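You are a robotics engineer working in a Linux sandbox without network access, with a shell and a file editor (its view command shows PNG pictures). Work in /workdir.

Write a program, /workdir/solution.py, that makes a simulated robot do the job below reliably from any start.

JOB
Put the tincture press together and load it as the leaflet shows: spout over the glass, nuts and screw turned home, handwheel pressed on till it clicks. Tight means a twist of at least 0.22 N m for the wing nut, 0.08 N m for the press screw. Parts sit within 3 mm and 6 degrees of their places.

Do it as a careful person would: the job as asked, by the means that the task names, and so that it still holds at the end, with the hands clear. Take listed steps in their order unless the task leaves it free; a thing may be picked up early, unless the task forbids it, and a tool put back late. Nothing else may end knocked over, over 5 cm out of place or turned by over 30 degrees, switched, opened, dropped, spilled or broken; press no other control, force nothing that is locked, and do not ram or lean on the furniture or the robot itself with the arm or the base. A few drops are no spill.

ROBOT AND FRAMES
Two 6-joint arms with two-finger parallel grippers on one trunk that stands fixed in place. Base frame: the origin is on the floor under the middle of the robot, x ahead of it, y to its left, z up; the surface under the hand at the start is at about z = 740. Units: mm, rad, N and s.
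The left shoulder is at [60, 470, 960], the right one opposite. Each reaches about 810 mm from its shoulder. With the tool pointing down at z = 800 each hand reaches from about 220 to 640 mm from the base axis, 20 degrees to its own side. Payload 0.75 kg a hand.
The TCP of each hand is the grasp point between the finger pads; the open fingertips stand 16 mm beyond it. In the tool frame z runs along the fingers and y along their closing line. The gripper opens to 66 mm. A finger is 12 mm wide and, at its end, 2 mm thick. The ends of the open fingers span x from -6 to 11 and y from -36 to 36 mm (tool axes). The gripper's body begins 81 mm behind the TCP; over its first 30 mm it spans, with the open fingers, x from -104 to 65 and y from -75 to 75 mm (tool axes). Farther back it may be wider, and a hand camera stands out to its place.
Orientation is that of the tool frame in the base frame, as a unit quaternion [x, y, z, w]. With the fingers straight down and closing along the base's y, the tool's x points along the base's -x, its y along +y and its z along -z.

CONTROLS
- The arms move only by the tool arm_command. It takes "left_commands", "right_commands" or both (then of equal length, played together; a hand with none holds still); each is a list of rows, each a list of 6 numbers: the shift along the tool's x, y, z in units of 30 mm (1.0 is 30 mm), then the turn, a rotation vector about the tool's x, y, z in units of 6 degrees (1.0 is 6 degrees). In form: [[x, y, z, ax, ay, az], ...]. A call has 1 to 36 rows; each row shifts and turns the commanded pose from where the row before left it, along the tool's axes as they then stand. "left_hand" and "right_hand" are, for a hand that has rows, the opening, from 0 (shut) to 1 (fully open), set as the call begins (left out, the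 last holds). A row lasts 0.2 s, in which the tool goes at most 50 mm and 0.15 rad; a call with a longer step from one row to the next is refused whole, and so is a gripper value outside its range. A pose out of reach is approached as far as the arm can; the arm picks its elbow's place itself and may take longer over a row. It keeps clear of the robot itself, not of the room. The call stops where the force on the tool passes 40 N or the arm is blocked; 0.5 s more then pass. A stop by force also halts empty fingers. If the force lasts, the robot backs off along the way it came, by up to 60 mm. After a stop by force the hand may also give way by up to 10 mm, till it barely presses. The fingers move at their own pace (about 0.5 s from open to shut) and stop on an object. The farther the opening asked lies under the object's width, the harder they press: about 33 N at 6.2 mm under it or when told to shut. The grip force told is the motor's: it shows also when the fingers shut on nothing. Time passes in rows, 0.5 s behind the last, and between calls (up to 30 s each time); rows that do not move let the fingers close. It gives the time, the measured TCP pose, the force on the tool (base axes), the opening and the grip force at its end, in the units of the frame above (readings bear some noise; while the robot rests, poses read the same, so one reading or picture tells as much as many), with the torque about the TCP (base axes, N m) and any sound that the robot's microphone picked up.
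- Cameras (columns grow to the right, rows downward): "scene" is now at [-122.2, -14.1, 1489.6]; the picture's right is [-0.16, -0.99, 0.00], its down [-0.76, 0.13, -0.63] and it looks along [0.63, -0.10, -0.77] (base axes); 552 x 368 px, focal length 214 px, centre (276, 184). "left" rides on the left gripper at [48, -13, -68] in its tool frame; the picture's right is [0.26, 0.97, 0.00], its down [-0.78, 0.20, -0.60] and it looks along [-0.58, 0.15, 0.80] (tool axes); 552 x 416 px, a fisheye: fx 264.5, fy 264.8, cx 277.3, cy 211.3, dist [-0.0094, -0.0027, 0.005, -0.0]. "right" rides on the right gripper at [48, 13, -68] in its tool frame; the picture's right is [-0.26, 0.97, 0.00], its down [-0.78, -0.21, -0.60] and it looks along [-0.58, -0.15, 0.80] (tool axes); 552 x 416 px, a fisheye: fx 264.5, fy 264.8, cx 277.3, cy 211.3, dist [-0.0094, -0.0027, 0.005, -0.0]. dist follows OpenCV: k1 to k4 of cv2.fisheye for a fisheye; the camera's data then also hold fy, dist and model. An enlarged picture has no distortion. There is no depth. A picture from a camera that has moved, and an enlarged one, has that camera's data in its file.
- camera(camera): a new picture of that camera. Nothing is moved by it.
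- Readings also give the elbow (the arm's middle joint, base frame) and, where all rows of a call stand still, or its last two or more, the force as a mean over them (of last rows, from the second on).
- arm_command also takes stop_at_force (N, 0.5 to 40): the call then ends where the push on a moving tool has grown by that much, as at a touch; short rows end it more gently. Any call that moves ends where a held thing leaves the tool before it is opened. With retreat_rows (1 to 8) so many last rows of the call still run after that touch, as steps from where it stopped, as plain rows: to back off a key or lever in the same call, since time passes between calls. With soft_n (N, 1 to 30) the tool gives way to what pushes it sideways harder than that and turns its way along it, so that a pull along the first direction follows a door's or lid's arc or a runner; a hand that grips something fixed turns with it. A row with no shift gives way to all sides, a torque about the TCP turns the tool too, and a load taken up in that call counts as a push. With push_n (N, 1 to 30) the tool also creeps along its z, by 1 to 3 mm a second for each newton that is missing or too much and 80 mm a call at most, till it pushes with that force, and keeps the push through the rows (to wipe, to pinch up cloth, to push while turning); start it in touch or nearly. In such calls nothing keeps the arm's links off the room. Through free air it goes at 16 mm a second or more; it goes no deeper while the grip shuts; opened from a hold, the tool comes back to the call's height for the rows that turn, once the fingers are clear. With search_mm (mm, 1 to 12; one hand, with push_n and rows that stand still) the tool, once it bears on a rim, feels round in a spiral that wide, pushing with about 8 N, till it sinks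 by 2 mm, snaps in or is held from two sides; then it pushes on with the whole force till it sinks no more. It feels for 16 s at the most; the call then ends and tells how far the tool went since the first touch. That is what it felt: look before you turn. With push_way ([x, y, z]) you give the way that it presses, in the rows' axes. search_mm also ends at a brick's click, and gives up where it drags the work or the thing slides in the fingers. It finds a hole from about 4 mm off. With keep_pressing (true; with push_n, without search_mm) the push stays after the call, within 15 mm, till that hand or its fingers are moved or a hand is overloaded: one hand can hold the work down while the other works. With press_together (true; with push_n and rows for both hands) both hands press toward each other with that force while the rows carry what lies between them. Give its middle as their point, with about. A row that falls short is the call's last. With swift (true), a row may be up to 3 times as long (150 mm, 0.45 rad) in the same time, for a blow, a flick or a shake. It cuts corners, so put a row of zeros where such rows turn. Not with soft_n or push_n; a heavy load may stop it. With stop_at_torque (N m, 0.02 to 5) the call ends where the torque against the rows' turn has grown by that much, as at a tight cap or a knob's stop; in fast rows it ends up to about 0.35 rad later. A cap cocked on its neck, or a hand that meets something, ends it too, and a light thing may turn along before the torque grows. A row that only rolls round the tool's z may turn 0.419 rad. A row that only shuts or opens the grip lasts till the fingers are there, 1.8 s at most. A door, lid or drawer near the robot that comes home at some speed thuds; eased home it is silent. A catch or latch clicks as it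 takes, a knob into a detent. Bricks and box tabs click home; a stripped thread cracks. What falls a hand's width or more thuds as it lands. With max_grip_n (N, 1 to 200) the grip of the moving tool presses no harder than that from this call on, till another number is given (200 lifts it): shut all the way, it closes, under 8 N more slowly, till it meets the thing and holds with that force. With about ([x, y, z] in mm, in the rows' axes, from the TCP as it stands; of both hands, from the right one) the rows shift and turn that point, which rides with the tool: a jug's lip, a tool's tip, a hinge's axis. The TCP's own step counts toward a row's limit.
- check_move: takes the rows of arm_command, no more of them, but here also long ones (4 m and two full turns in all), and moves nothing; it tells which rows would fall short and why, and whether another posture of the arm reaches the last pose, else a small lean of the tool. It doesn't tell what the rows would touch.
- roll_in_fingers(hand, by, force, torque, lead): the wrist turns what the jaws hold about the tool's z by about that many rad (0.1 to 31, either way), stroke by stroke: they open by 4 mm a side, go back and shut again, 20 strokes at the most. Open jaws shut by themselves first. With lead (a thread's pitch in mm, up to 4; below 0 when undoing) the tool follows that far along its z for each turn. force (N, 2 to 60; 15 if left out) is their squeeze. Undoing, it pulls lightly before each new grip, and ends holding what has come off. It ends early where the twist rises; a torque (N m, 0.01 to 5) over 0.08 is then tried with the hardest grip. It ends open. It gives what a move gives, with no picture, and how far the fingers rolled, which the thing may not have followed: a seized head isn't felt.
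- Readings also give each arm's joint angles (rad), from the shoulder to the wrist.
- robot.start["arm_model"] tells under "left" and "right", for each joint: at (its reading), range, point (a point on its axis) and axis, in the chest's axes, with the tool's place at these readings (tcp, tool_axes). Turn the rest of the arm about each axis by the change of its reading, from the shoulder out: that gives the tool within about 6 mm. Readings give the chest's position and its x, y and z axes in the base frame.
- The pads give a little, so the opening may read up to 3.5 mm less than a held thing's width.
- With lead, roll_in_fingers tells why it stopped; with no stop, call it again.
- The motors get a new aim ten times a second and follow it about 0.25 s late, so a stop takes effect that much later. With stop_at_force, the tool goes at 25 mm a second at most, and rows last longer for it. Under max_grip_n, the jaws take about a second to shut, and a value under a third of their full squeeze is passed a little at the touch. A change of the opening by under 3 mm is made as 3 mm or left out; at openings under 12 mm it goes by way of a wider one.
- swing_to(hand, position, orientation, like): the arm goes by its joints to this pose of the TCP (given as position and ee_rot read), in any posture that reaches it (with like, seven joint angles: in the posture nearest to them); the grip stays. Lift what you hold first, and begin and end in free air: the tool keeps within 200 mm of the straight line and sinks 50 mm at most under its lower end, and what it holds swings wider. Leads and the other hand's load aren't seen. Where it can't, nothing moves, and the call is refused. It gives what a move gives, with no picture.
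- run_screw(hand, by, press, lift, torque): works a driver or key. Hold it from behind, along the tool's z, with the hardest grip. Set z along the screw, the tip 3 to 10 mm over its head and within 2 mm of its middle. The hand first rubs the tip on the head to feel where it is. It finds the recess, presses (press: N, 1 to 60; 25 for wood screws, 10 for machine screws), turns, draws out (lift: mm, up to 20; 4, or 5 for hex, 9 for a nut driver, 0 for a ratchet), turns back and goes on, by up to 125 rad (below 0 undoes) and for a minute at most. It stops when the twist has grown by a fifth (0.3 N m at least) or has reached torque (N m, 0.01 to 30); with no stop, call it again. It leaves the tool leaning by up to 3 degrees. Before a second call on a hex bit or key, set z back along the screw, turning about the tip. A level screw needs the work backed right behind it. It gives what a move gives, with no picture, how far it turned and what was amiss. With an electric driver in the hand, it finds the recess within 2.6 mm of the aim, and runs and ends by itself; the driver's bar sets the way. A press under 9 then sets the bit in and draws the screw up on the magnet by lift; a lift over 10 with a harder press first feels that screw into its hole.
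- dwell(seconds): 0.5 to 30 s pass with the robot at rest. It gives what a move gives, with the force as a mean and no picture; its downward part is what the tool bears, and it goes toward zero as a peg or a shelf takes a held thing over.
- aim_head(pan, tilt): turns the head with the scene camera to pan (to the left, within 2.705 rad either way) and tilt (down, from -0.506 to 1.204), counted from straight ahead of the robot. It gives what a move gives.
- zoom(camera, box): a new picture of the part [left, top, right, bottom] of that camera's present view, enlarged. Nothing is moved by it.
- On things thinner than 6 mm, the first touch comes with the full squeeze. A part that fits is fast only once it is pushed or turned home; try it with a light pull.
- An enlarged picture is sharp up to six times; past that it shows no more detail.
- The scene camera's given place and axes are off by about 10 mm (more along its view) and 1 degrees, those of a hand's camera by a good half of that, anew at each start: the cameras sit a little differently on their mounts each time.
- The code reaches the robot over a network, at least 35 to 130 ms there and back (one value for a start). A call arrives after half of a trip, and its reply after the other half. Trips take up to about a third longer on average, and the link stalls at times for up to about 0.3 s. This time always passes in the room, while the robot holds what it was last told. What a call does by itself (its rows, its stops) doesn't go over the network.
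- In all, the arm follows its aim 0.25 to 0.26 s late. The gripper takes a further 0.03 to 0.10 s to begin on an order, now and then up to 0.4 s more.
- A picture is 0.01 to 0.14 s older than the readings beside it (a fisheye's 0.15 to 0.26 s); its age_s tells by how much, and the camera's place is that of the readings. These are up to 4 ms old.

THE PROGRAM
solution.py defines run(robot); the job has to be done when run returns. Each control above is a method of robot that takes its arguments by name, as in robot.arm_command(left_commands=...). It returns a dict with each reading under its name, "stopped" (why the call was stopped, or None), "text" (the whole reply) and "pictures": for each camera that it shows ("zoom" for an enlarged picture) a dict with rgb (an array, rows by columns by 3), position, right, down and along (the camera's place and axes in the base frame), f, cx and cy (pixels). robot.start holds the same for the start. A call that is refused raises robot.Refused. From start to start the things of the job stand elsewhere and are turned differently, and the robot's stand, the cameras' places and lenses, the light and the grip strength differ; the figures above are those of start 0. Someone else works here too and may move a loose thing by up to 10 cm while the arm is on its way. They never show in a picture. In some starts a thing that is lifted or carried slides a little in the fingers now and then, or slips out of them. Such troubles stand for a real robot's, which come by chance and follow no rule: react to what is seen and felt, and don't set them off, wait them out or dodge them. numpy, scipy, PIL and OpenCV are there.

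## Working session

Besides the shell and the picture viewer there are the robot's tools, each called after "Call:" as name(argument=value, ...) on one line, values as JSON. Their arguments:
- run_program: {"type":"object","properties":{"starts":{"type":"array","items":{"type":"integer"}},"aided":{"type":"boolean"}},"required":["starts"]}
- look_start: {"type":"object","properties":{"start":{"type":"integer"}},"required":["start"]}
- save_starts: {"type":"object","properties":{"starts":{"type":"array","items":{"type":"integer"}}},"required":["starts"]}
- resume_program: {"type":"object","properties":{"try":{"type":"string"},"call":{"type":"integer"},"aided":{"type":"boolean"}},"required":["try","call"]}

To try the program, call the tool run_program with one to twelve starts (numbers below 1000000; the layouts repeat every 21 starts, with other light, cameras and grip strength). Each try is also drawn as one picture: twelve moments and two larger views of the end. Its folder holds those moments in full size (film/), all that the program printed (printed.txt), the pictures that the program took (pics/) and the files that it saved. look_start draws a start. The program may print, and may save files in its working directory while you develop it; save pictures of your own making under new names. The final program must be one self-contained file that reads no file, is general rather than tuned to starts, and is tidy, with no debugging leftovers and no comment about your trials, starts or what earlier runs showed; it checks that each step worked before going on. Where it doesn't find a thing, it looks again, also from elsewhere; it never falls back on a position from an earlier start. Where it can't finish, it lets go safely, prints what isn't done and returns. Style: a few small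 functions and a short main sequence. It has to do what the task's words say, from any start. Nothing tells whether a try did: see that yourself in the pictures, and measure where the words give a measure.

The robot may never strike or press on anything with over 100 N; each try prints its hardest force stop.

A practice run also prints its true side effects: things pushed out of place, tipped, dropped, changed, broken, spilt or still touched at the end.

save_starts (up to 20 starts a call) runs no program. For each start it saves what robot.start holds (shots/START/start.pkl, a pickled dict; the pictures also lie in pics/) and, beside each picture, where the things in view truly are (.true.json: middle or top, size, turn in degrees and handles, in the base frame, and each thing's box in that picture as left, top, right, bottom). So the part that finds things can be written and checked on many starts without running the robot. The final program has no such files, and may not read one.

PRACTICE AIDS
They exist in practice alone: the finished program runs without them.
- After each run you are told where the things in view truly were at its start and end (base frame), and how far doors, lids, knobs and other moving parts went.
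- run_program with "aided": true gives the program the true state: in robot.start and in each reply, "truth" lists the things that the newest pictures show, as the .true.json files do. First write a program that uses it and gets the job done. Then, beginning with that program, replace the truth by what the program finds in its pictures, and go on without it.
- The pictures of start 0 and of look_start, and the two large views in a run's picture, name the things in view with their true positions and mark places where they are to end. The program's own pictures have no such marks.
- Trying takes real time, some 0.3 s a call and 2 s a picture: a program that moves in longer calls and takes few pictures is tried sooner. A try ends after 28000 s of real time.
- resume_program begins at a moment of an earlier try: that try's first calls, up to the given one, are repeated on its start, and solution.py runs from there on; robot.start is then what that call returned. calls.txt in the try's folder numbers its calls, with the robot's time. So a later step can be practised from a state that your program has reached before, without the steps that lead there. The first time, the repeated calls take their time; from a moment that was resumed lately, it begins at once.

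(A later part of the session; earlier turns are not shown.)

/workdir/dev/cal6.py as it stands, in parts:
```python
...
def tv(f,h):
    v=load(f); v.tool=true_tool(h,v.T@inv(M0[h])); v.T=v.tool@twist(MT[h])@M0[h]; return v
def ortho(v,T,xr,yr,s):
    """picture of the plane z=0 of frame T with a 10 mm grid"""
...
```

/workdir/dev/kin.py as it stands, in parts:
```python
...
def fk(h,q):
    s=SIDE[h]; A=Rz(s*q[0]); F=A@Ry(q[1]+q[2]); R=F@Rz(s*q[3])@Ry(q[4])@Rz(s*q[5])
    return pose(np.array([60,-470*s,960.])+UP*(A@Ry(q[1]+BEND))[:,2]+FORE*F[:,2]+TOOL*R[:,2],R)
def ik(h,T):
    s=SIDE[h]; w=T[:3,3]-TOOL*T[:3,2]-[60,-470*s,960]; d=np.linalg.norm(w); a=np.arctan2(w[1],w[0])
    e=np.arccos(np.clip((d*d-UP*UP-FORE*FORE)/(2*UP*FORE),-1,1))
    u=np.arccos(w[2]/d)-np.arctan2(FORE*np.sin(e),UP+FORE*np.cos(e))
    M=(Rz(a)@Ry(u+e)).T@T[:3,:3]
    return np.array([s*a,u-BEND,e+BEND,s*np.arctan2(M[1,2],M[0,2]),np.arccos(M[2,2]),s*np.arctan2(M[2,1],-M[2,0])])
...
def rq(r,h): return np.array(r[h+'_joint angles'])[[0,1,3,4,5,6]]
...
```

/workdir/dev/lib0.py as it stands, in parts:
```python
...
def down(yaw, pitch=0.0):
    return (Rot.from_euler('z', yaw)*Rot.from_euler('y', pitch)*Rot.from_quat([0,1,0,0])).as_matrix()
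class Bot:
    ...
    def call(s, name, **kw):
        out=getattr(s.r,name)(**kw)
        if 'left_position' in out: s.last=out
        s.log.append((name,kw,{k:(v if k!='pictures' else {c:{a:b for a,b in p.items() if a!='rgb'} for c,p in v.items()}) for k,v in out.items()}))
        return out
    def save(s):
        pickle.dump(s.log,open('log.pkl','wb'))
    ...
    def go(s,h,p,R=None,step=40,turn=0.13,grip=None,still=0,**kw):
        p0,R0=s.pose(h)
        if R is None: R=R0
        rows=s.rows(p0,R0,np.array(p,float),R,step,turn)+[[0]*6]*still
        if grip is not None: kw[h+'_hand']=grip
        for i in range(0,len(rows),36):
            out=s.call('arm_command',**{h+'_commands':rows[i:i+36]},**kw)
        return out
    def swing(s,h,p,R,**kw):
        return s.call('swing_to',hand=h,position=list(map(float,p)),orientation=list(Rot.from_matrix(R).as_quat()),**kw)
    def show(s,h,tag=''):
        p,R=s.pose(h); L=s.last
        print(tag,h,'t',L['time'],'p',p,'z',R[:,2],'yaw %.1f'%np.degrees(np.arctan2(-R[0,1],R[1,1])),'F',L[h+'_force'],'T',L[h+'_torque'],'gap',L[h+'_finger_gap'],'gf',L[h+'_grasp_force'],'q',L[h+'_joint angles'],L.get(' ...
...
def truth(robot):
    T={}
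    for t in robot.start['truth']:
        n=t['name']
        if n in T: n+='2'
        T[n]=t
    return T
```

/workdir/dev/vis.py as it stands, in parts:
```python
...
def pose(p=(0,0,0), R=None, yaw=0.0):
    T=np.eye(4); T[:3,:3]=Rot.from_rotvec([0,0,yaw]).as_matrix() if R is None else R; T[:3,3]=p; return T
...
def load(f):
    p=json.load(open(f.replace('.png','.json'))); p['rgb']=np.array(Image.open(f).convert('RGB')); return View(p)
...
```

View /workdir/pics/a.png

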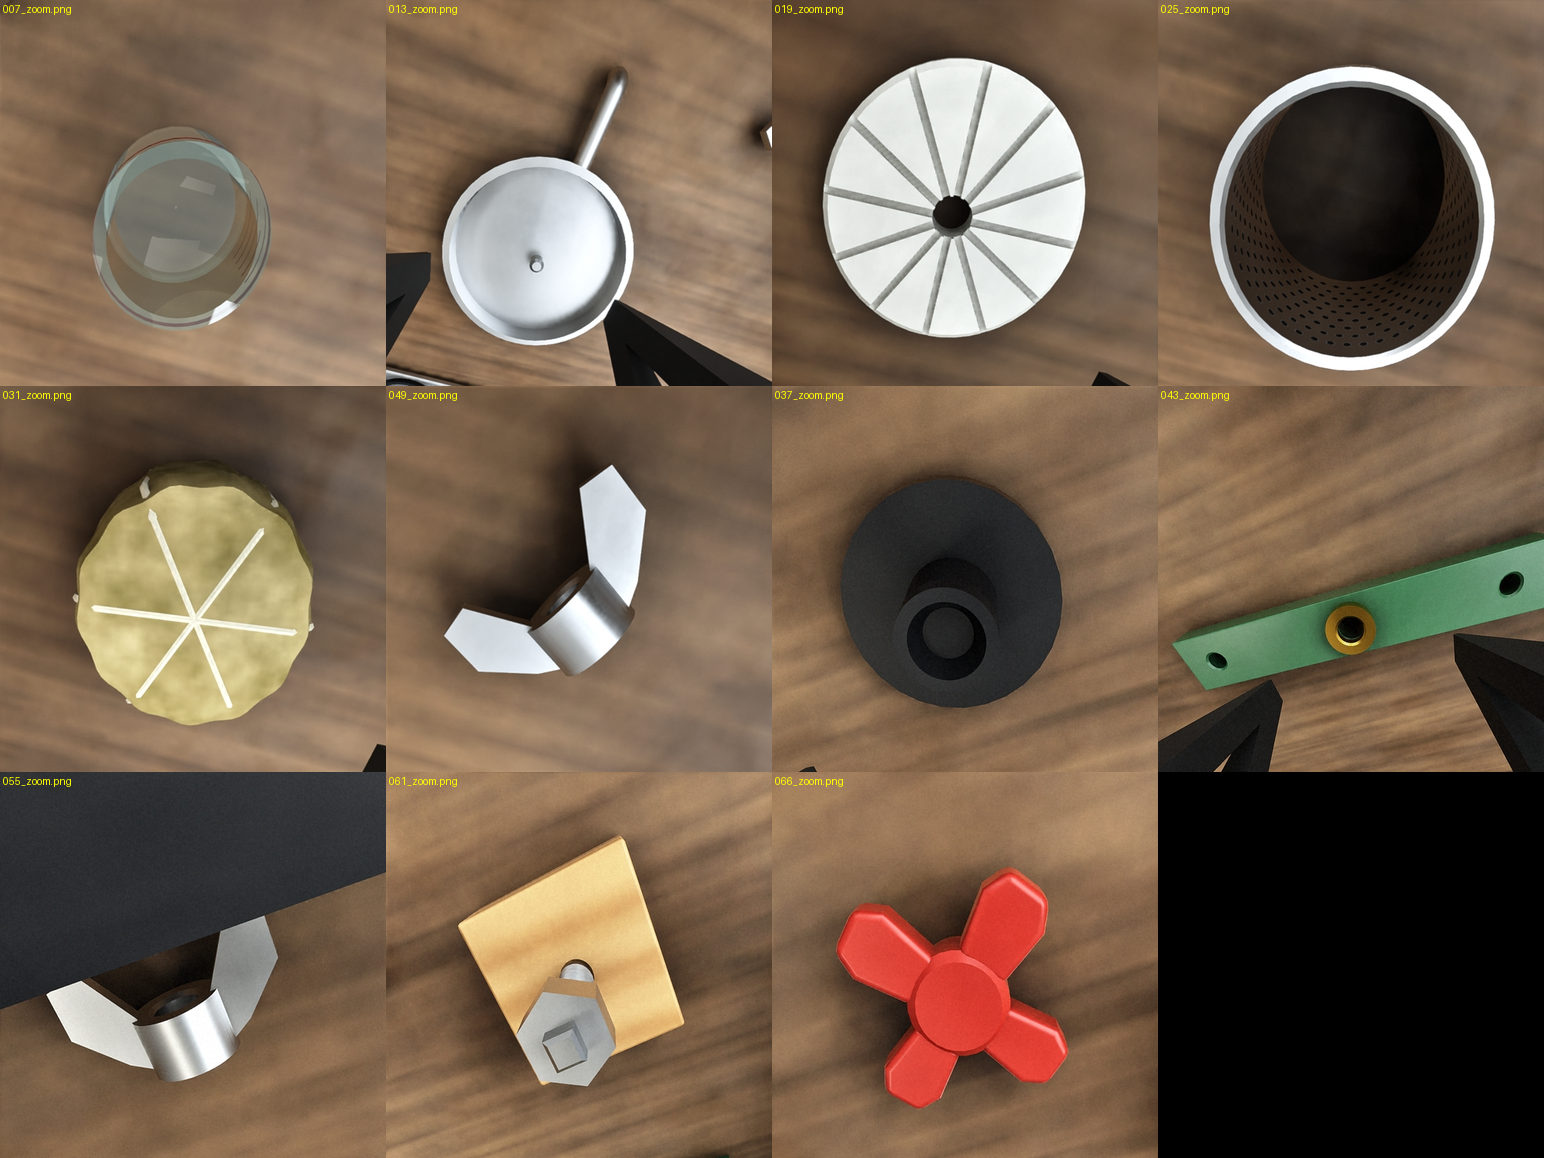

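View /workdir/pics/b.png

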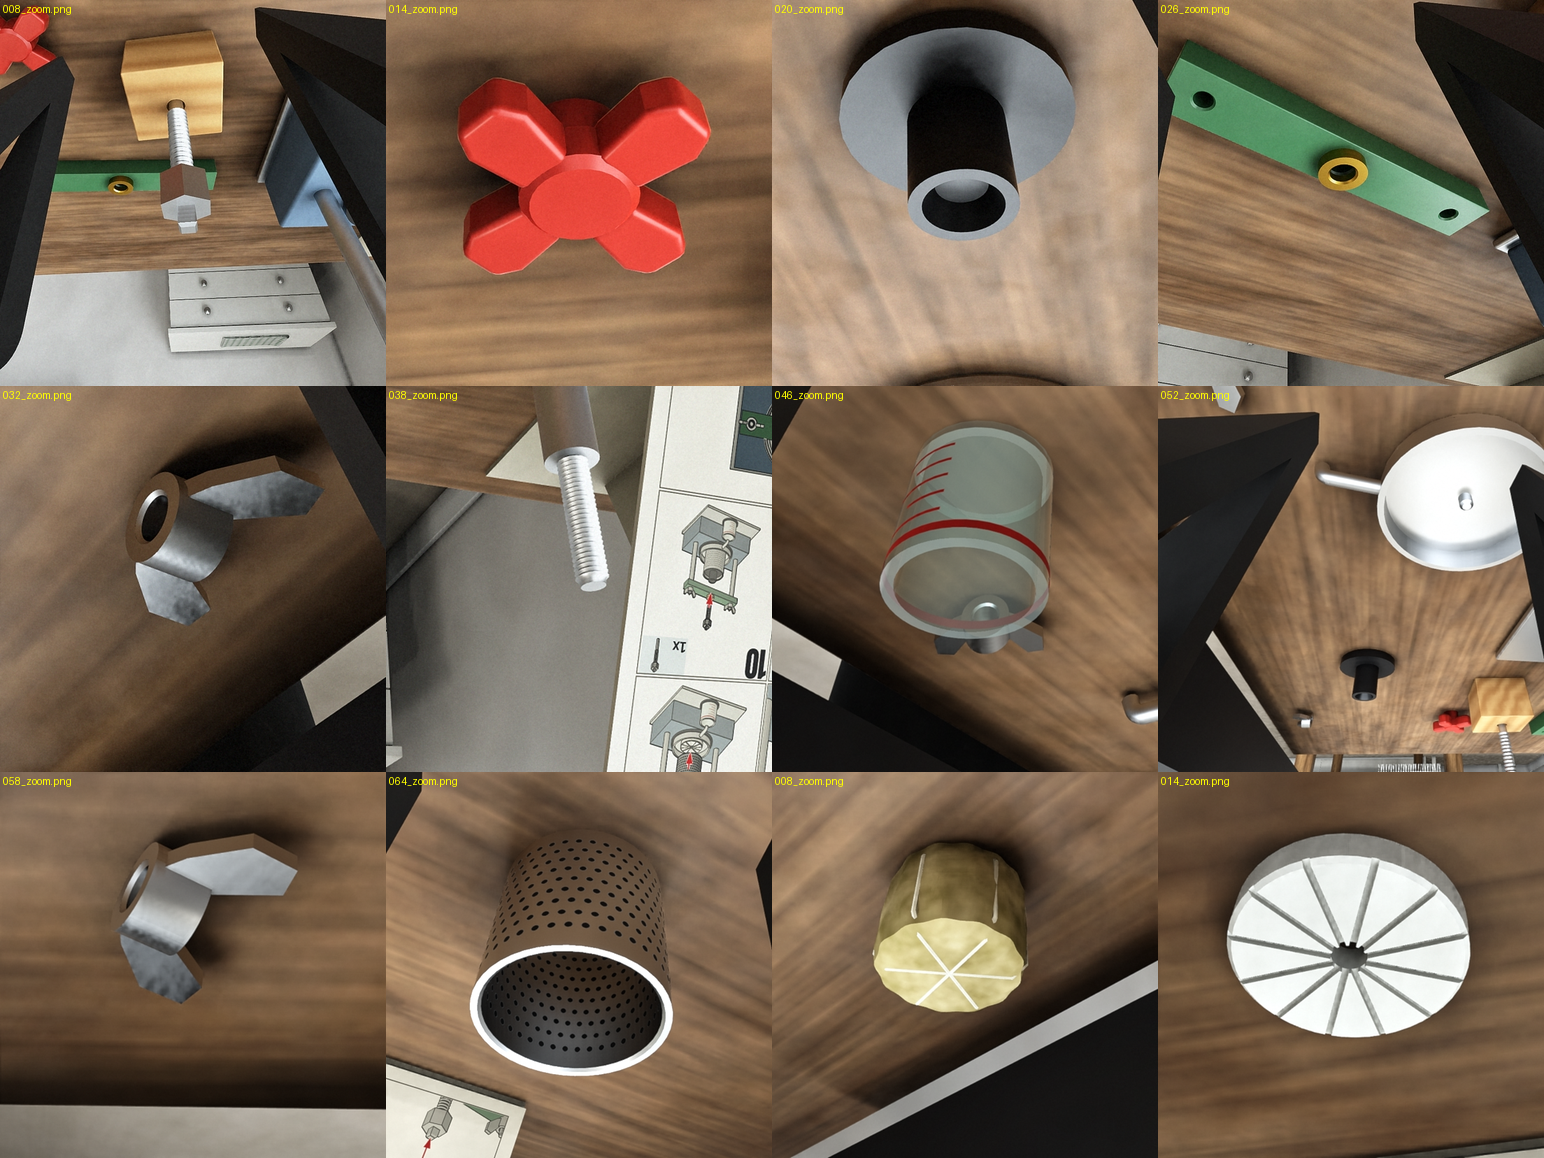

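```bash
cd /workdir/dev && cat > m6.py <<'E'
from cal6 import *
A='../runs/005_start6/pics/%s_zoom.png'; B='../runs/011_start6/pics/%s_zoom.png'
def P(x,y,z,a=0): return pose([x,y,z],yaw=np.radians(a))
ims=[ortho(tv(A%'013','left'),P(317,111,758,-96),(-60,60),(-100,60),4),
 ortho(tv(A%'013','left'),P(317,111,743,-96),(-60,60),(-100,60),4),
 ortho(tv(A%'025','left'),P(465,472,805),(-40,40),(-40,40),8)]
r1=np.hstack(ims)
ims=[ortho(tv(A%'037','right'),P(293,-83,774),(-20,20),(-20,20),10),ortho(tv(A%'061','right'),P(452,-149,858,-86),(-20,20),(-20,20),10),ortho(tv(A%'061','right'),P(452,-149,850,-86),(-20,20),(-20,20),10),ortho(tv(A%'019','left'),P(531,258,750),(-20,20),(-20,20),10)]
r2=np.hstack(ims)
Image.fromarray(np.vstack([r1,r2])).save('../pics/a.png')
ims=[ortho(tv(A%'066','right'),P(413,-249,760,129),(-35,35),(-35,35),8),ortho(tv(A%'049','left'),P(222,205,750,-31),(-25,25),(-25,25),11.2),ortho(tv(A%'043','right'),P(570,-203,762,86),(-15,15),(-20,20),14)]
r1=np.hstack([i[:560] for i in ims])
r2=ortho(tv(A%'043','right'),P(570,-203,756,86),(-96,96),(-20,20),8)
Image.fromarray(np.vstack([r1[:,:1536],r2[:,:1536]])).save('../pics/b.png')
E
python3 m6.py
```

```text
(no output)
```

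View /workdir/pics/a.png

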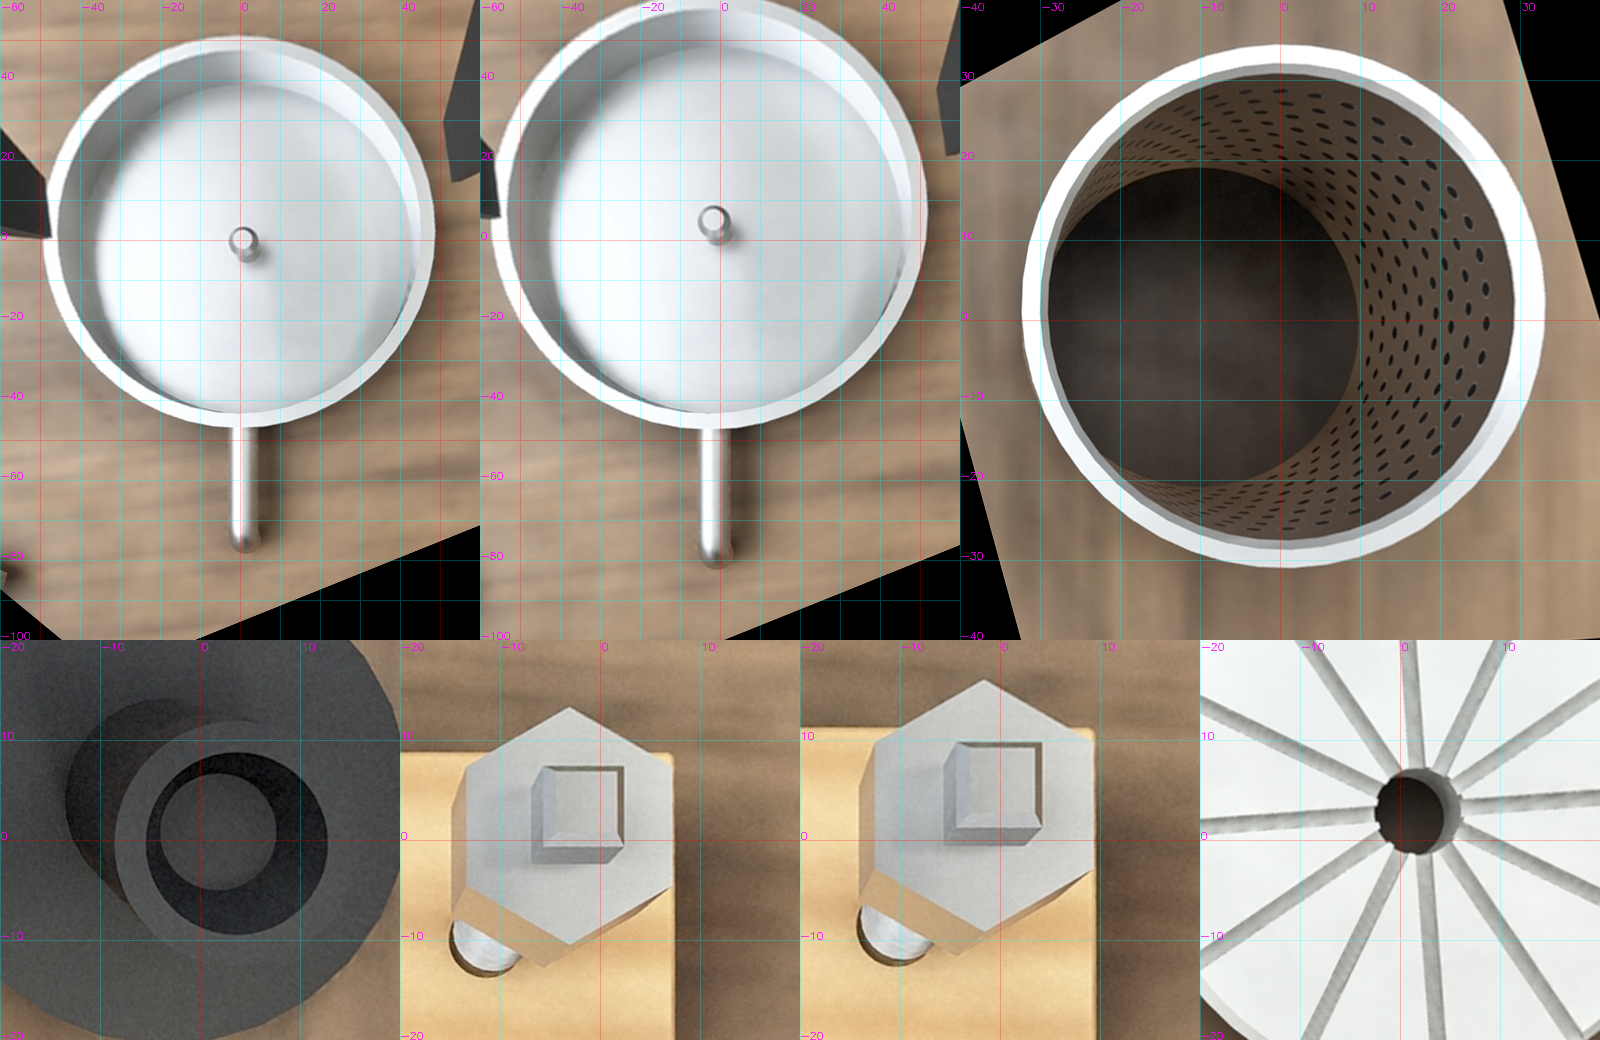

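View /workdir/pics/b.png

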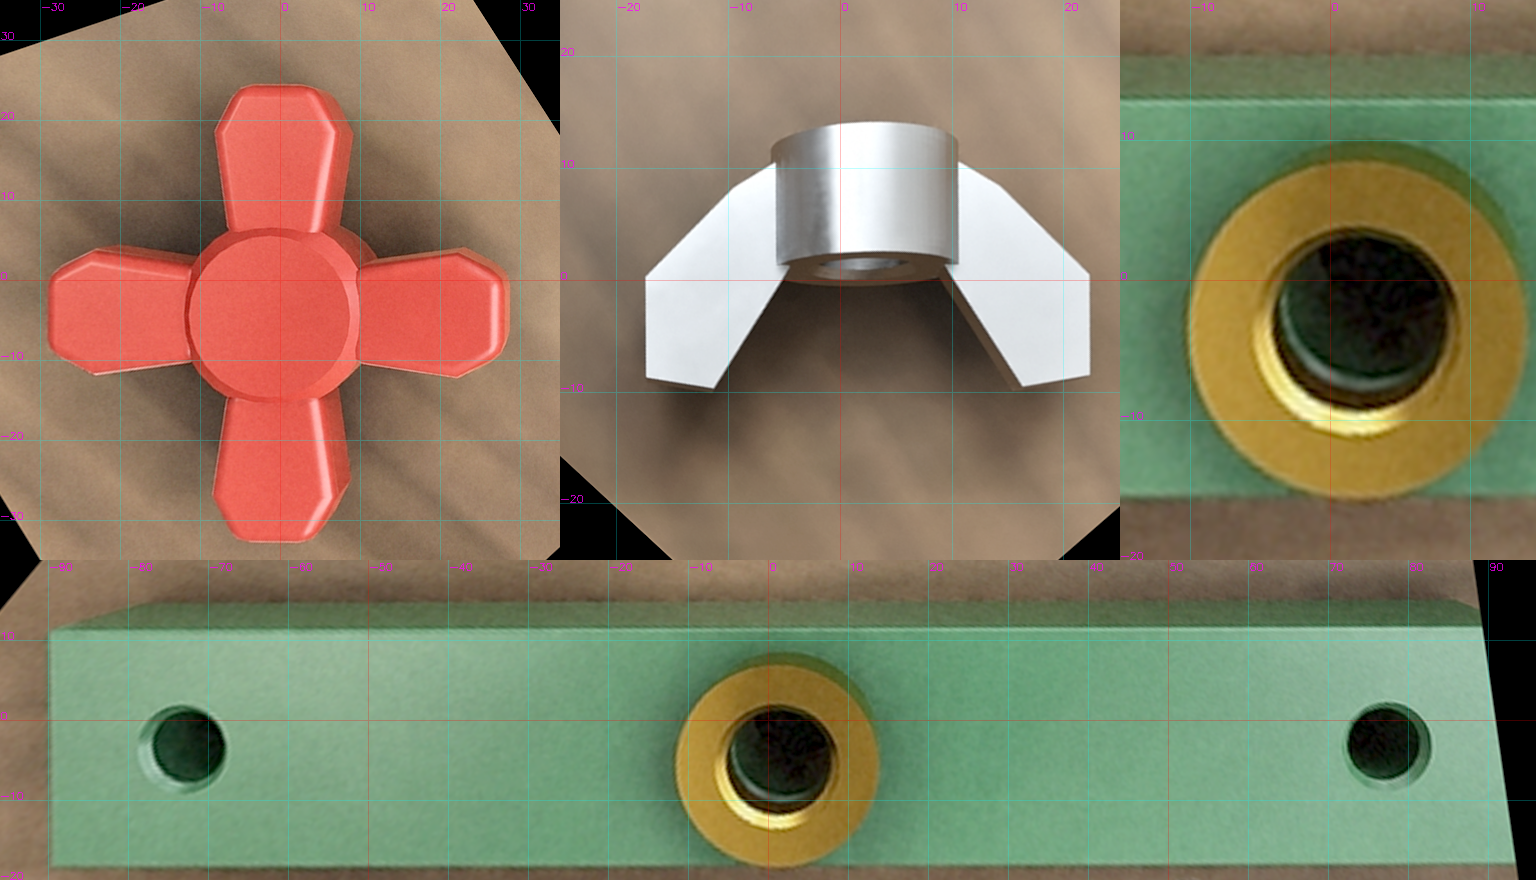

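```bash
cd /workdir/dev && python3 cal6.py && cat > m7.py <<'E'
from cal6 import *
B='../runs/011_start6/pics/%s_zoom.png'
def vert(v,x,y):
    d=np.array([x,y])-v.T[:2,3]; d/=np.linalg.norm(d); X=np.array([d[1],-d[0],0]); Z=np.array([0,0,1.])
    return pose([x,y,740],np.array([X,Z,np.cross(X,Z)]).T)
ims=[]
v=tv(B%'008','right'); ims.append(ortho(v,vert(v,452,-149),(-20,20),(30,130),8))
v=tv(B%'038','right'); ims.append(ortho(v,vert(v,538.8,-36.3),(-15,15),(165,215),16))
v=tv(B%'020','right'); ims.append(ortho(v,vert(v,293,-83),(-32,32),(-35,65),8))
Image.fromarray(np.hstack([i[:800] for i in ims])).save('../pics/c.png')
E
python3 m7.py
```

```text
(no output)
```

View /workdir/pics/a.png

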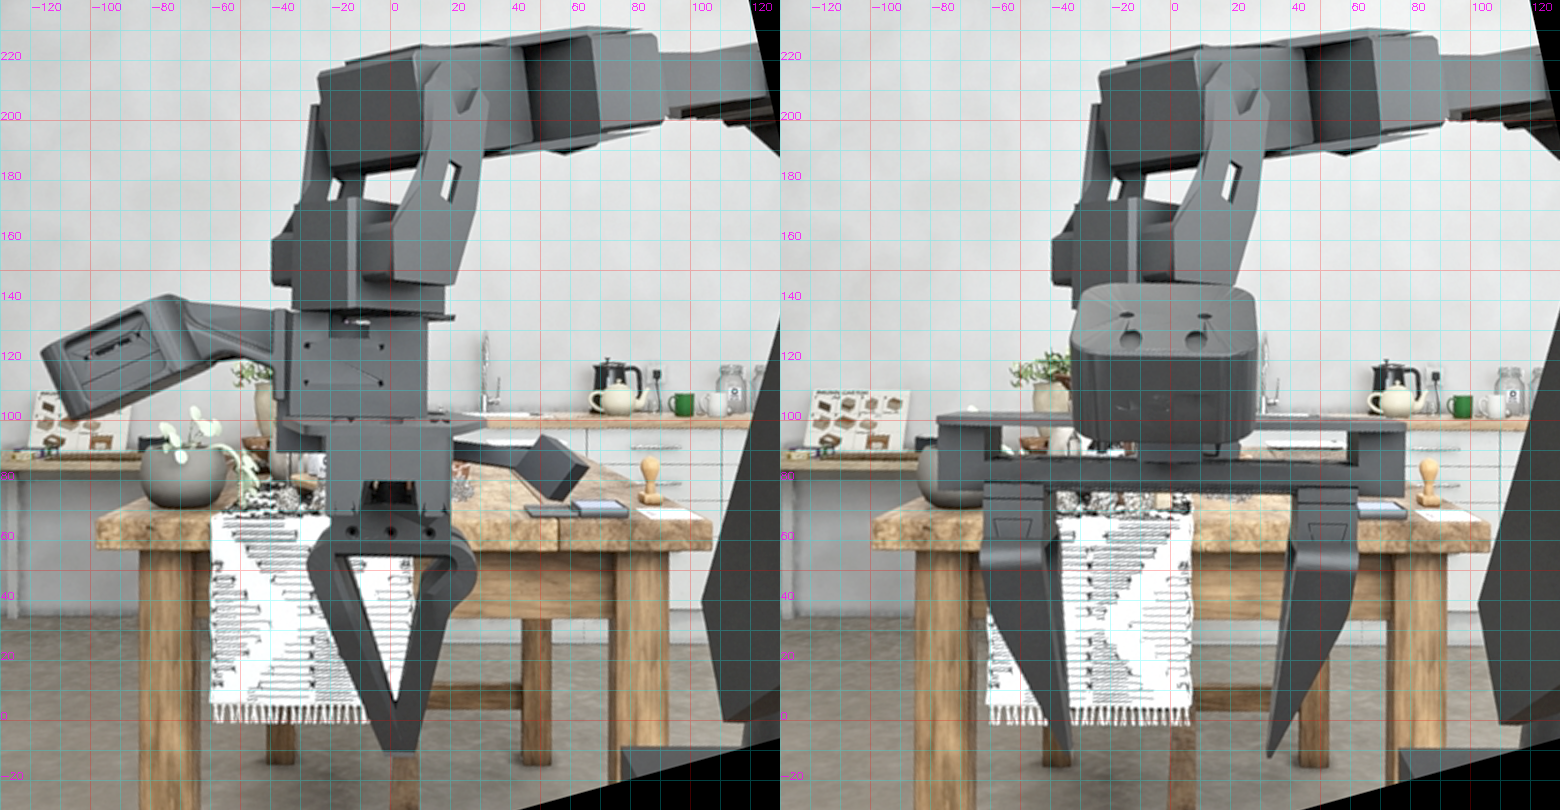

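View /workdir/pics/c.png

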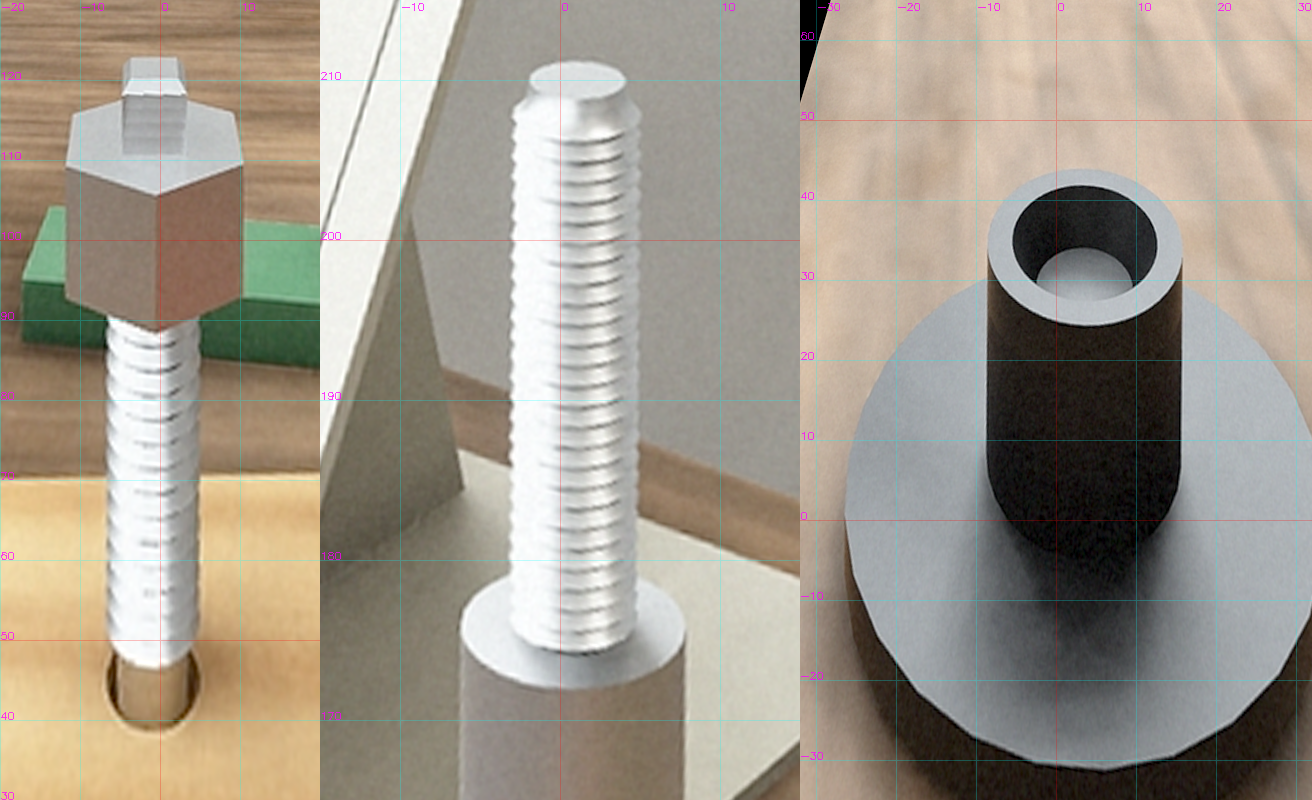

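```bash
cd /workdir/dev && cat e5.py; head -c 600 ../solution.py; python3 - <<'E'
import json
for s in range(20):
    T={}
    for c in ('scene','left','right'):
        for t in json.load(open(f'/workdir/shots/{s}/pics/000_{c}.true.json'))['things']:
            n=t['name'].split()[-1]; T[n+(str(t['centre'][0]) if n=='nut' else '')]=t
    print(s,' '.join('%s(%d,%d%s)'%(k[:4],t['centre'][0],t['centre'][1],',%d'%t['yaw'] if k in('base','crossbar') else '') for k,t in T.items() if k!='screw'))
E
```

```text
DQ={'right':np.radians([0.35,0.1,0.04,-0.56,-1.35,4.45]),'left':np.radians([-1.29,0.04,-0.44,2.64,0.63,-1.55])}
def rdp(h,p,R):
    q=ik(h,pose(p,R))-DQ[h]-[0,0.012,0.011,0,0,0]; T=fk(h,q); return T[:3,3],T[:3,:3]
def run(robot):
    b=Bot(robot); T=truth(robot)
    h='right'
    b.swing('left',[250,500,1000],down(0))
    R=down(0.74,-0.4); P=np.array([539,-36,890.])
    a=rdp(h,P-R[:,2]*30-np.array([np.cos(.74),np.sin(.74),0])*50,R)
    b.swing(h,a[0]+[0,0,90],a[1]); b.go(h,*a)
    b.go(h,*rdp(h,P,R),step=10,still=2); b.show(h,'at')
    b.call('camera',camera=h)
    b.call('arm_command',right_commands=[[0]*6]*3,right_hand=0); b.show(h,'shut')
    for i in range(6):
        p,R=b.pose(h); b.go(h,p+[0,0,6],step=3,still=2); b.show(h,'up')
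    b.call('camera',camera='scene')
    p,R=b.pose(h); b.go(h,p+[0,0,-26],step=3,still=2); b.show(h,'dn')
    for i in range(6):
        p,R=b.pose(h); b.go(h,p+[-18,0,0],step=4,still=2); b.show(h,'drag')
        o=b.call('camera',camera=h); print([(t['centre'],t['yaw'],t['tilt']) for t in o['truth'] if 'base' in t['name']])
    b.call('arm_command',right_commands=[[0]*6]*3,right_hand=1)
    p,R=b.pose(h); b.go(h,p+[-20,-20,110])
    b.save()
import numpy as np, pickle, os
from scipy.spatial.transform import Rotation as Rot
np.set_printoptions(precision=2, suppress=True, linewidth=200)
def down(yaw, pitch=0.0):
    return (Rot.from_euler('z', yaw)*Rot.from_euler('y', pitch)*Rot.from_quat([0,1,0,0])).as_matrix()
class Bot:
    def __init__(s, robot):
        s.r=robot; s.last=robot.start; s.log=[]
    def call(s, name, **kw):
        out=getattr(s.r,name)(**kw)
        if 'left_position' in out: s.last=out
        s.log.append((name,kw,{k:(v if k!='pictures' else {c:{a:b for a,b in p.items() if a!='rgb'} for c,p in v.items()}) for k0 base(608,-79,93) glas(322,360) pan(405,95) disc(266,125) slee(325,261) bund(412,358) plat(373,-337) cros(332,-155,94) nut3(377,-9) nut4(438,-98) hand(234,-338) hold(468,-268)
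1 base(414,47,14) glas(250,37) pan(472,264) disc(254,373) slee(469,432) bund(236,159) plat(233,-46) cros(416,-110,-3) nut4(422,-377) nut3(356,-332) hand(263,-190) hold(441,-221)
2 base(590,25,105) glas(354,24) pan(617,290) disc(340,332) slee(432,286) bund(395,426) plat(405,191) cros(390,-330,-150) nut2(293,-157) nut3(347,-123) hand(435,-216) hold(596,-153) leaf(826,326)
3 base(475,36,133) glas(247,43) pan(429,298) disc(269,328) slee(299,442) bund(247,203) plat(468,-311) cros(289,-197,55) nut1(194,-68) nut2(258,-23) hand(509,-179) hold(418,-181) leaf(635,410)
4 base(501,42,-81) glas(278,266) pan(492,327) disc(246,131) slee(262,450) bund(457,522) plat(333,-250) cros(328,85,-97) nut2(230,16) nut5(582,-121) hand(315,-153) hold(481,-136)
5 base(492,-82,-77) glas(316,395) pan(337,113) disc(275,274) slee(480,206) bund(364,243) plat(286,-30) cros(323,-304,84) nut3(310,-127) nut2(297,-501) hand(250,-351) hold(595,-303)
6 base(516,40,-93) glas(267,266) pan(299,113) disc(531,258) slee(465,472) bund(244,432) plat(293,-83) cros(570,-203,86) nut2(222,205) nut2(205,-255) hand(413,-249) hold(452,-149)
7 base(535,136,-91) glas(321,313) pan(602,427) disc(314,219) slee(437,414) bund(473,505) plat(405,-101) cros(483,-35,1) nut3(331,-40) nut3(335,110) hand(354,-239)
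8 base(604,2,101) glas(375,311) pan(548,227) disc(437,455) slee(336,218) bund(331,-37) plat(389,-186) cros(664,-267,80) nut4(454,13) nut4(420,-379) hand(281,-243) hold(575,-289)
9 base(499,-51,-75) glas(280,159) pan(576,169) disc(442,123) slee(541,401) bund(334,407) plat(306,42) cros(553,-329,-170) nut3(315,-153) nut4(467,-239) hand(409,-418) hold(554,-241)
10 base(489,-14,-79) glas(259,175) pan(447,472) disc(392,245) slee(519,196) bund(338,117) plat(218,-175) cros(399,-349,71) nut3(342,20) nut3(358,-203) hand(211,-20) hold(598,-225)
11 base(529,-96,80) glas(343,129) pan(566,111) disc(452,293) slee(434,120) bund(233,-38) plat(494,-426) cros(340,-118,62) nut4(410,-344) nut3(322,-312) hand(324,-416) hold(558,-283)
12 base(535,17,-107) glas(323,3) pan(589,347) disc(447,201) slee(341,149) bund(329,400) plat(321,-112) cros(655,-215,68) nut3(322,-341) nut4(492,-350) hand(400,-477) hold(475,-220)
13 base(483,137,-100) glas(469,499) pan(612,412) disc(328,272) slee(401,398) bund(445,303) plat(419,-231) cros(645,116,-91) nut3(388,-33) nut5(529,-9) hand(452,-117) hold(567,-89)
14 base(447,294,-3) glas(274,582) pan(410,493) disc(290,491) slee(406,671) bund(532,534) plat(318,24) cros(543,149,12) nut4(479,-48) nut4(431,-104) hand(266,129) hold(526,35)
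15 base(548,-68,-87) glas(318,252) pan(459,175) disc(240,338) slee(391,-2) bund(364,392) plat(279,111) cros(420,-229,-5) nut2(283,-78) nut2(288,-148) hand(304,-500) hold(416,-326) leaf(716,274)
16 base(509,-2,-93) glas(269,5) pan(520,238) disc(395,212) slee(350,316) bund(351,415) plat(361,23) cros(681,-192,81) nut3(300,-155) nut3(383,-56) hand(482,-311) hold(559,-205)
17 base(512,28,-43) glas(419,375) pan(582,295) disc(433,225) slee(274,60) bund(289,220) plat(308,-64) cros(555,-178,-4) nut3(307,-233) nut2(294,-147) hand(324,-337) hold(407,-190)
18 base(487,47,92) glas(403,426) pan(480,264) disc(315,274) slee(307,161) bund(253,383) plat(273,-138) cros(439,-107,6) nut2(294,39) nut4(433,-411) hand(322,-255) hold(519,-239)
19 base(512,3,105) glas(395,-157) pan(576,231) disc(326,-64) slee(402,402) plat(318,-251) cros(598,-157,4) nut5(534,-233) nut3(381,-334) hand(399,-413) hold(421,-258)
```

```bash
cd /workdir/dev && cat > e7.py <<'E'
DQ={'right':np.radians([0.35,0.1,0.04,-0.56,-1.35,4.45]),'left':np.radians([-1.29,0.04,-0.44,2.64,0.63,-1.55])}
def rdp(h,p,R):
    q=ik(h,pose(p,R))-DQ[h]-[0,0.012,0.011,0,0,0]; T=fk(h,q); return T[:3,3],T[:3,:3]
def run(robot):
    b=Bot(robot); T=truth(robot)
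    h='right'
    b.swing('left',[250,500,1000],down(0))
    R=down(0.74,-0.4); P=np.array([539,-36,890.])
    a=rdp(h,P-R[:,2]*30-np.array([np.cos(.74),np.sin(.74),0])*50,R)
    b.swing(h,a[0]+[0,0,90],a[1]); b.go(h,*a)
    b.go(h,*rdp(h,P,R),step=10,still=2); b.show(h,'at')
    b.call('arm_command',right_commands=[[0]*6]*3,right_hand=0); b.show(h,'shut')
    for i in range(3):
        p,R=b.pose(h); b.go(h,p+[-55,0,0],step=6,still=2); b.show(h,'drag')
        o=b.call('camera',camera=h); print([(t['centre'],t['yaw'],t['tilt']) for t in o['truth'] if 'base' in t['name']])
    p,R=b.pose(h); b.go(h,p+[15,0,0],step=6)
    b.call('arm_command',right_commands=[[0]*6]*3,right_hand=1)
    p,R=b.pose(h); b.go(h,p+[-20,-20,110])
    b.swing(h,[250,-500,1000],down(0))
    # fingertip length: come down on the bare table, shut and open
    for g in (0,1):
        b.swing(h,*rdp(h,np.array([330,-380,800.]),down(0.3))); b.call('arm_command',right_commands=[[0]*6]*3,right_hand=g)
        b.go(h,b.pose(h)[0]-[0,0,30],step=5,still=1)
        for i in range(9):
            b.go(h,b.pose(h)[0]-[0,0,4],step=2,still=2); t=fk(h,rq(b.last,h)+DQ[h]); print(g,t[:3,3],t[:3,2],b.last[h+'_force'])
        b.go(h,b.pose(h)[0]+[0,0,70],step=10)
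    b.save()
E
cat lib0.py vis.py kin.py e7.py | grep -v '^from vis' > ../solution.py; cd .. && python3 -c "import solution"
```

```text
(no output)
```

Call:
run_program(starts=[6], aided=true)

```text
start 6: the program ran to its end; ended at 63 s after 41 calls; force stops 2, the hardest at 40 N; side effects: none; picture: runs/013_start6/film.png
truly, at the start (base frame, mm): tincture press base middle [516.0, 40.0, 844.0], turned -93.0 degrees; dram glass middle [267.0, 266.0, 762.0], turned -172.0 degrees; spouted drip pan middle [299.0, 113.0, 749.0], turned -96.0 degrees; grooved drain disc middle [531.0, 258.0, 745.0], turned 154.0 degrees; perforated sleeve middle [465.0, 472.0, 772.0], turned 39.0 degrees; muslin herb bundle middle [244.0, 432.0, 760.0], turned 99.0 degrees; black press plate middle [293.0, -83.0, 757.0], turned 113.0 degrees; green crossbar middle [570.0, -203.0, 751.0], turned 86.0 degrees; wing nut middle [222.0, 205.0, 748.0], turned -31.0 degrees; wing nut middle [205.0, -255.0, 748.0], turned -87.0 degrees; press screw middle [452.0, -149.0, 803.0], turned -86.0 degrees; red handwheel middle [413.0, -249.0, 750.0], turned 129.0 degrees; press screw holder middle [452.0, -149.0, 760.0], turned -86.0 degrees
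truly, at the end (base frame, mm): tincture press base middle [447.0, 10.0, 844.0], turned -132.0 degrees; dram glass middle [267.0, 266.0, 762.0], turned -172.0 degrees; spouted drip pan middle [299.0, 113.0, 749.0], turned -96.0 degrees; grooved drain disc middle [531.0, 258.0, 745.0], turned 154.0 degrees; perforated sleeve middle [465.0, 472.0, 772.0], turned 39.0 degrees; muslin herb bundle middle [244.0, 432.0, 760.0], turned 99.0 degrees; black press plate middle [293.0, -83.0, 757.0], turned 113.0 degrees; green crossbar middle [570.0, -203.0, 751.0], turned 86.0 degrees; wing nut middle [222.0, 205.0, 748.0], turned -31.0 degrees; wing nut middle [205.0, -255.0, 748.0], turned -87.0 degrees; press screw middle [445.0, -154.0, 803.0], turned -84.0 degrees; red handwheel middle [413.0, -249.0, 750.0], turned 129.0 degrees; press screw holder middle [445.0, -154.0, 760.0], turned -84.0 degrees
at right t 7.1 p [537.3 -39.6 897.3] z [ 0.28  0.26 -0.92] yaw 46.3 F [-9.4, -9.4, -2.5] T [0.09, -0.04, -0.01] gap 65.9 gf 0.0 q [0.731, 0.867, 0.0, 0.792, 0.01, 1.089, -0.086] None
shut right t 8.5 p [539.2 -40.4 897.4] z [ 0.27  0.26 -0.93] yaw 46.3 F [-6.0, -5.7, 0.8] T [0.26, 0.22, 0.01] gap 13.8 gf 33.2 q [0.726, 0.878, 0.0, 0.773, 0.016, 1.103, -0.089] None
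drag right t 11.5 p [513.7 -57.2 897.1] z [ 0.31  0.25 -0.92] yaw 43.6 F [18.9, 8.8, 0.3] T [0.23, 0.26, 0.07] gap 13.8 gf 33.5 q [0.747, 0.712, 0.0, 1.091, -0.033, 0.927, -0.007] None
[([503.0, 27.0, 844.0], -102.0, 0)]
drag right t 14.6 p [469.1 -72.1 896.9] z [ 0.32  0.24 -0.92] yaw 41.7 F [18.4, 3.9, 0.6] T [0.14, 0.14, -0.08] gap 13.8 gf 33.0 q [0.792, 0.56, 0.0, 1.36, -0.084, 0.819, 0.101] None
[([479.0, 14.0, 844.0], -115.0, 0)]
drag right t 17.7 p [416.2 -72.8 896.9] z [ 0.32  0.23 -0.92] yaw 41.4 F [18.3, 1.9, 0.5] T [0.15, 0.15, -0.12] gap 13.8 gf 33.4 q [0.876, 0.449, 0.0, 1.55, -0.143, 0.754, 0.229] None
[([449.0, 10.0, 844.0], -131.0, 0)]
0 [ 335.45 -378.35  770.95] [ 0.02  0.   -1.  ] [1.0, -0.2, 1.4]
0 [ 335.37 -378.37  766.94] [ 0.02  0.   -1.  ] [0.2, 0.0, 2.0]
0 [ 333.93 -378.65  761.37] [ 0.02  0.   -1.  ] [1.6, 0.5, 2.1]
0 [ 333.16 -378.91  757.36] [ 0.01  0.   -1.  ] [0.3, -1.2, 1.5]
0 [ 333.18 -379.08  755.36] [ 0.01  0.   -1.  ] [-1.7, -2.8, 13.4]
0 [ 333.56 -378.95  755.37] [ 0.01  0.   -1.  ] [-6.7, -4.2, 27.6]
0 [ 334.84 -379.58  755.96] [ 0.02  0.   -1.  ] [1.0, -0.9, 0.7]
0 [ 335.26 -379.61  755.39] [ 0.02  0.   -1.  ] [-0.9, -2.4, 11.5]
0 [ 335.45 -379.55  755.4 ] [ 0.02  0.   -1.  ] [-6.6, -4.2, 32.0]
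1 [ 336.21 -378.3   770.82] [ 0.02  0.   -1.  ] [-0.4, -0.3, 2.4]
1 [ 336.32 -378.25  766.78] [ 0.02  0.   -1.  ] [0.2, -0.3, 2.6]
1 [ 336.38 -378.22  762.75] [ 0.02  0.   -1.  ] [-0.6, -1.1, 2.8]
1 [ 335.99 -378.33  757.56] [ 0.01  0.   -1.  ] [-0.1, -0.8, 1.9]
1 [ 336.16 -377.66  755.55] [ 0.02  0.   -1.  ] [-1.6, -3.1, 9.7]
1 [ 335.9  -377.74  755.42] [ 0.02  0.   -1.  ] [-2.9, -2.2, 22.1]
1 [ 335.96 -377.9   755.42] [ 0.02  0.   -1.  ] [1.5, -1.4, 3.6]
1 [ 336.36 -377.86  755.42] [ 0.02  0.   -1.  ] [-5.1, -2.7, 17.7]
1 [ 335.85 -378.02  755.16] [ 0.02  0.   -1.  ] [-8.6, -3.6, 33.5]
```

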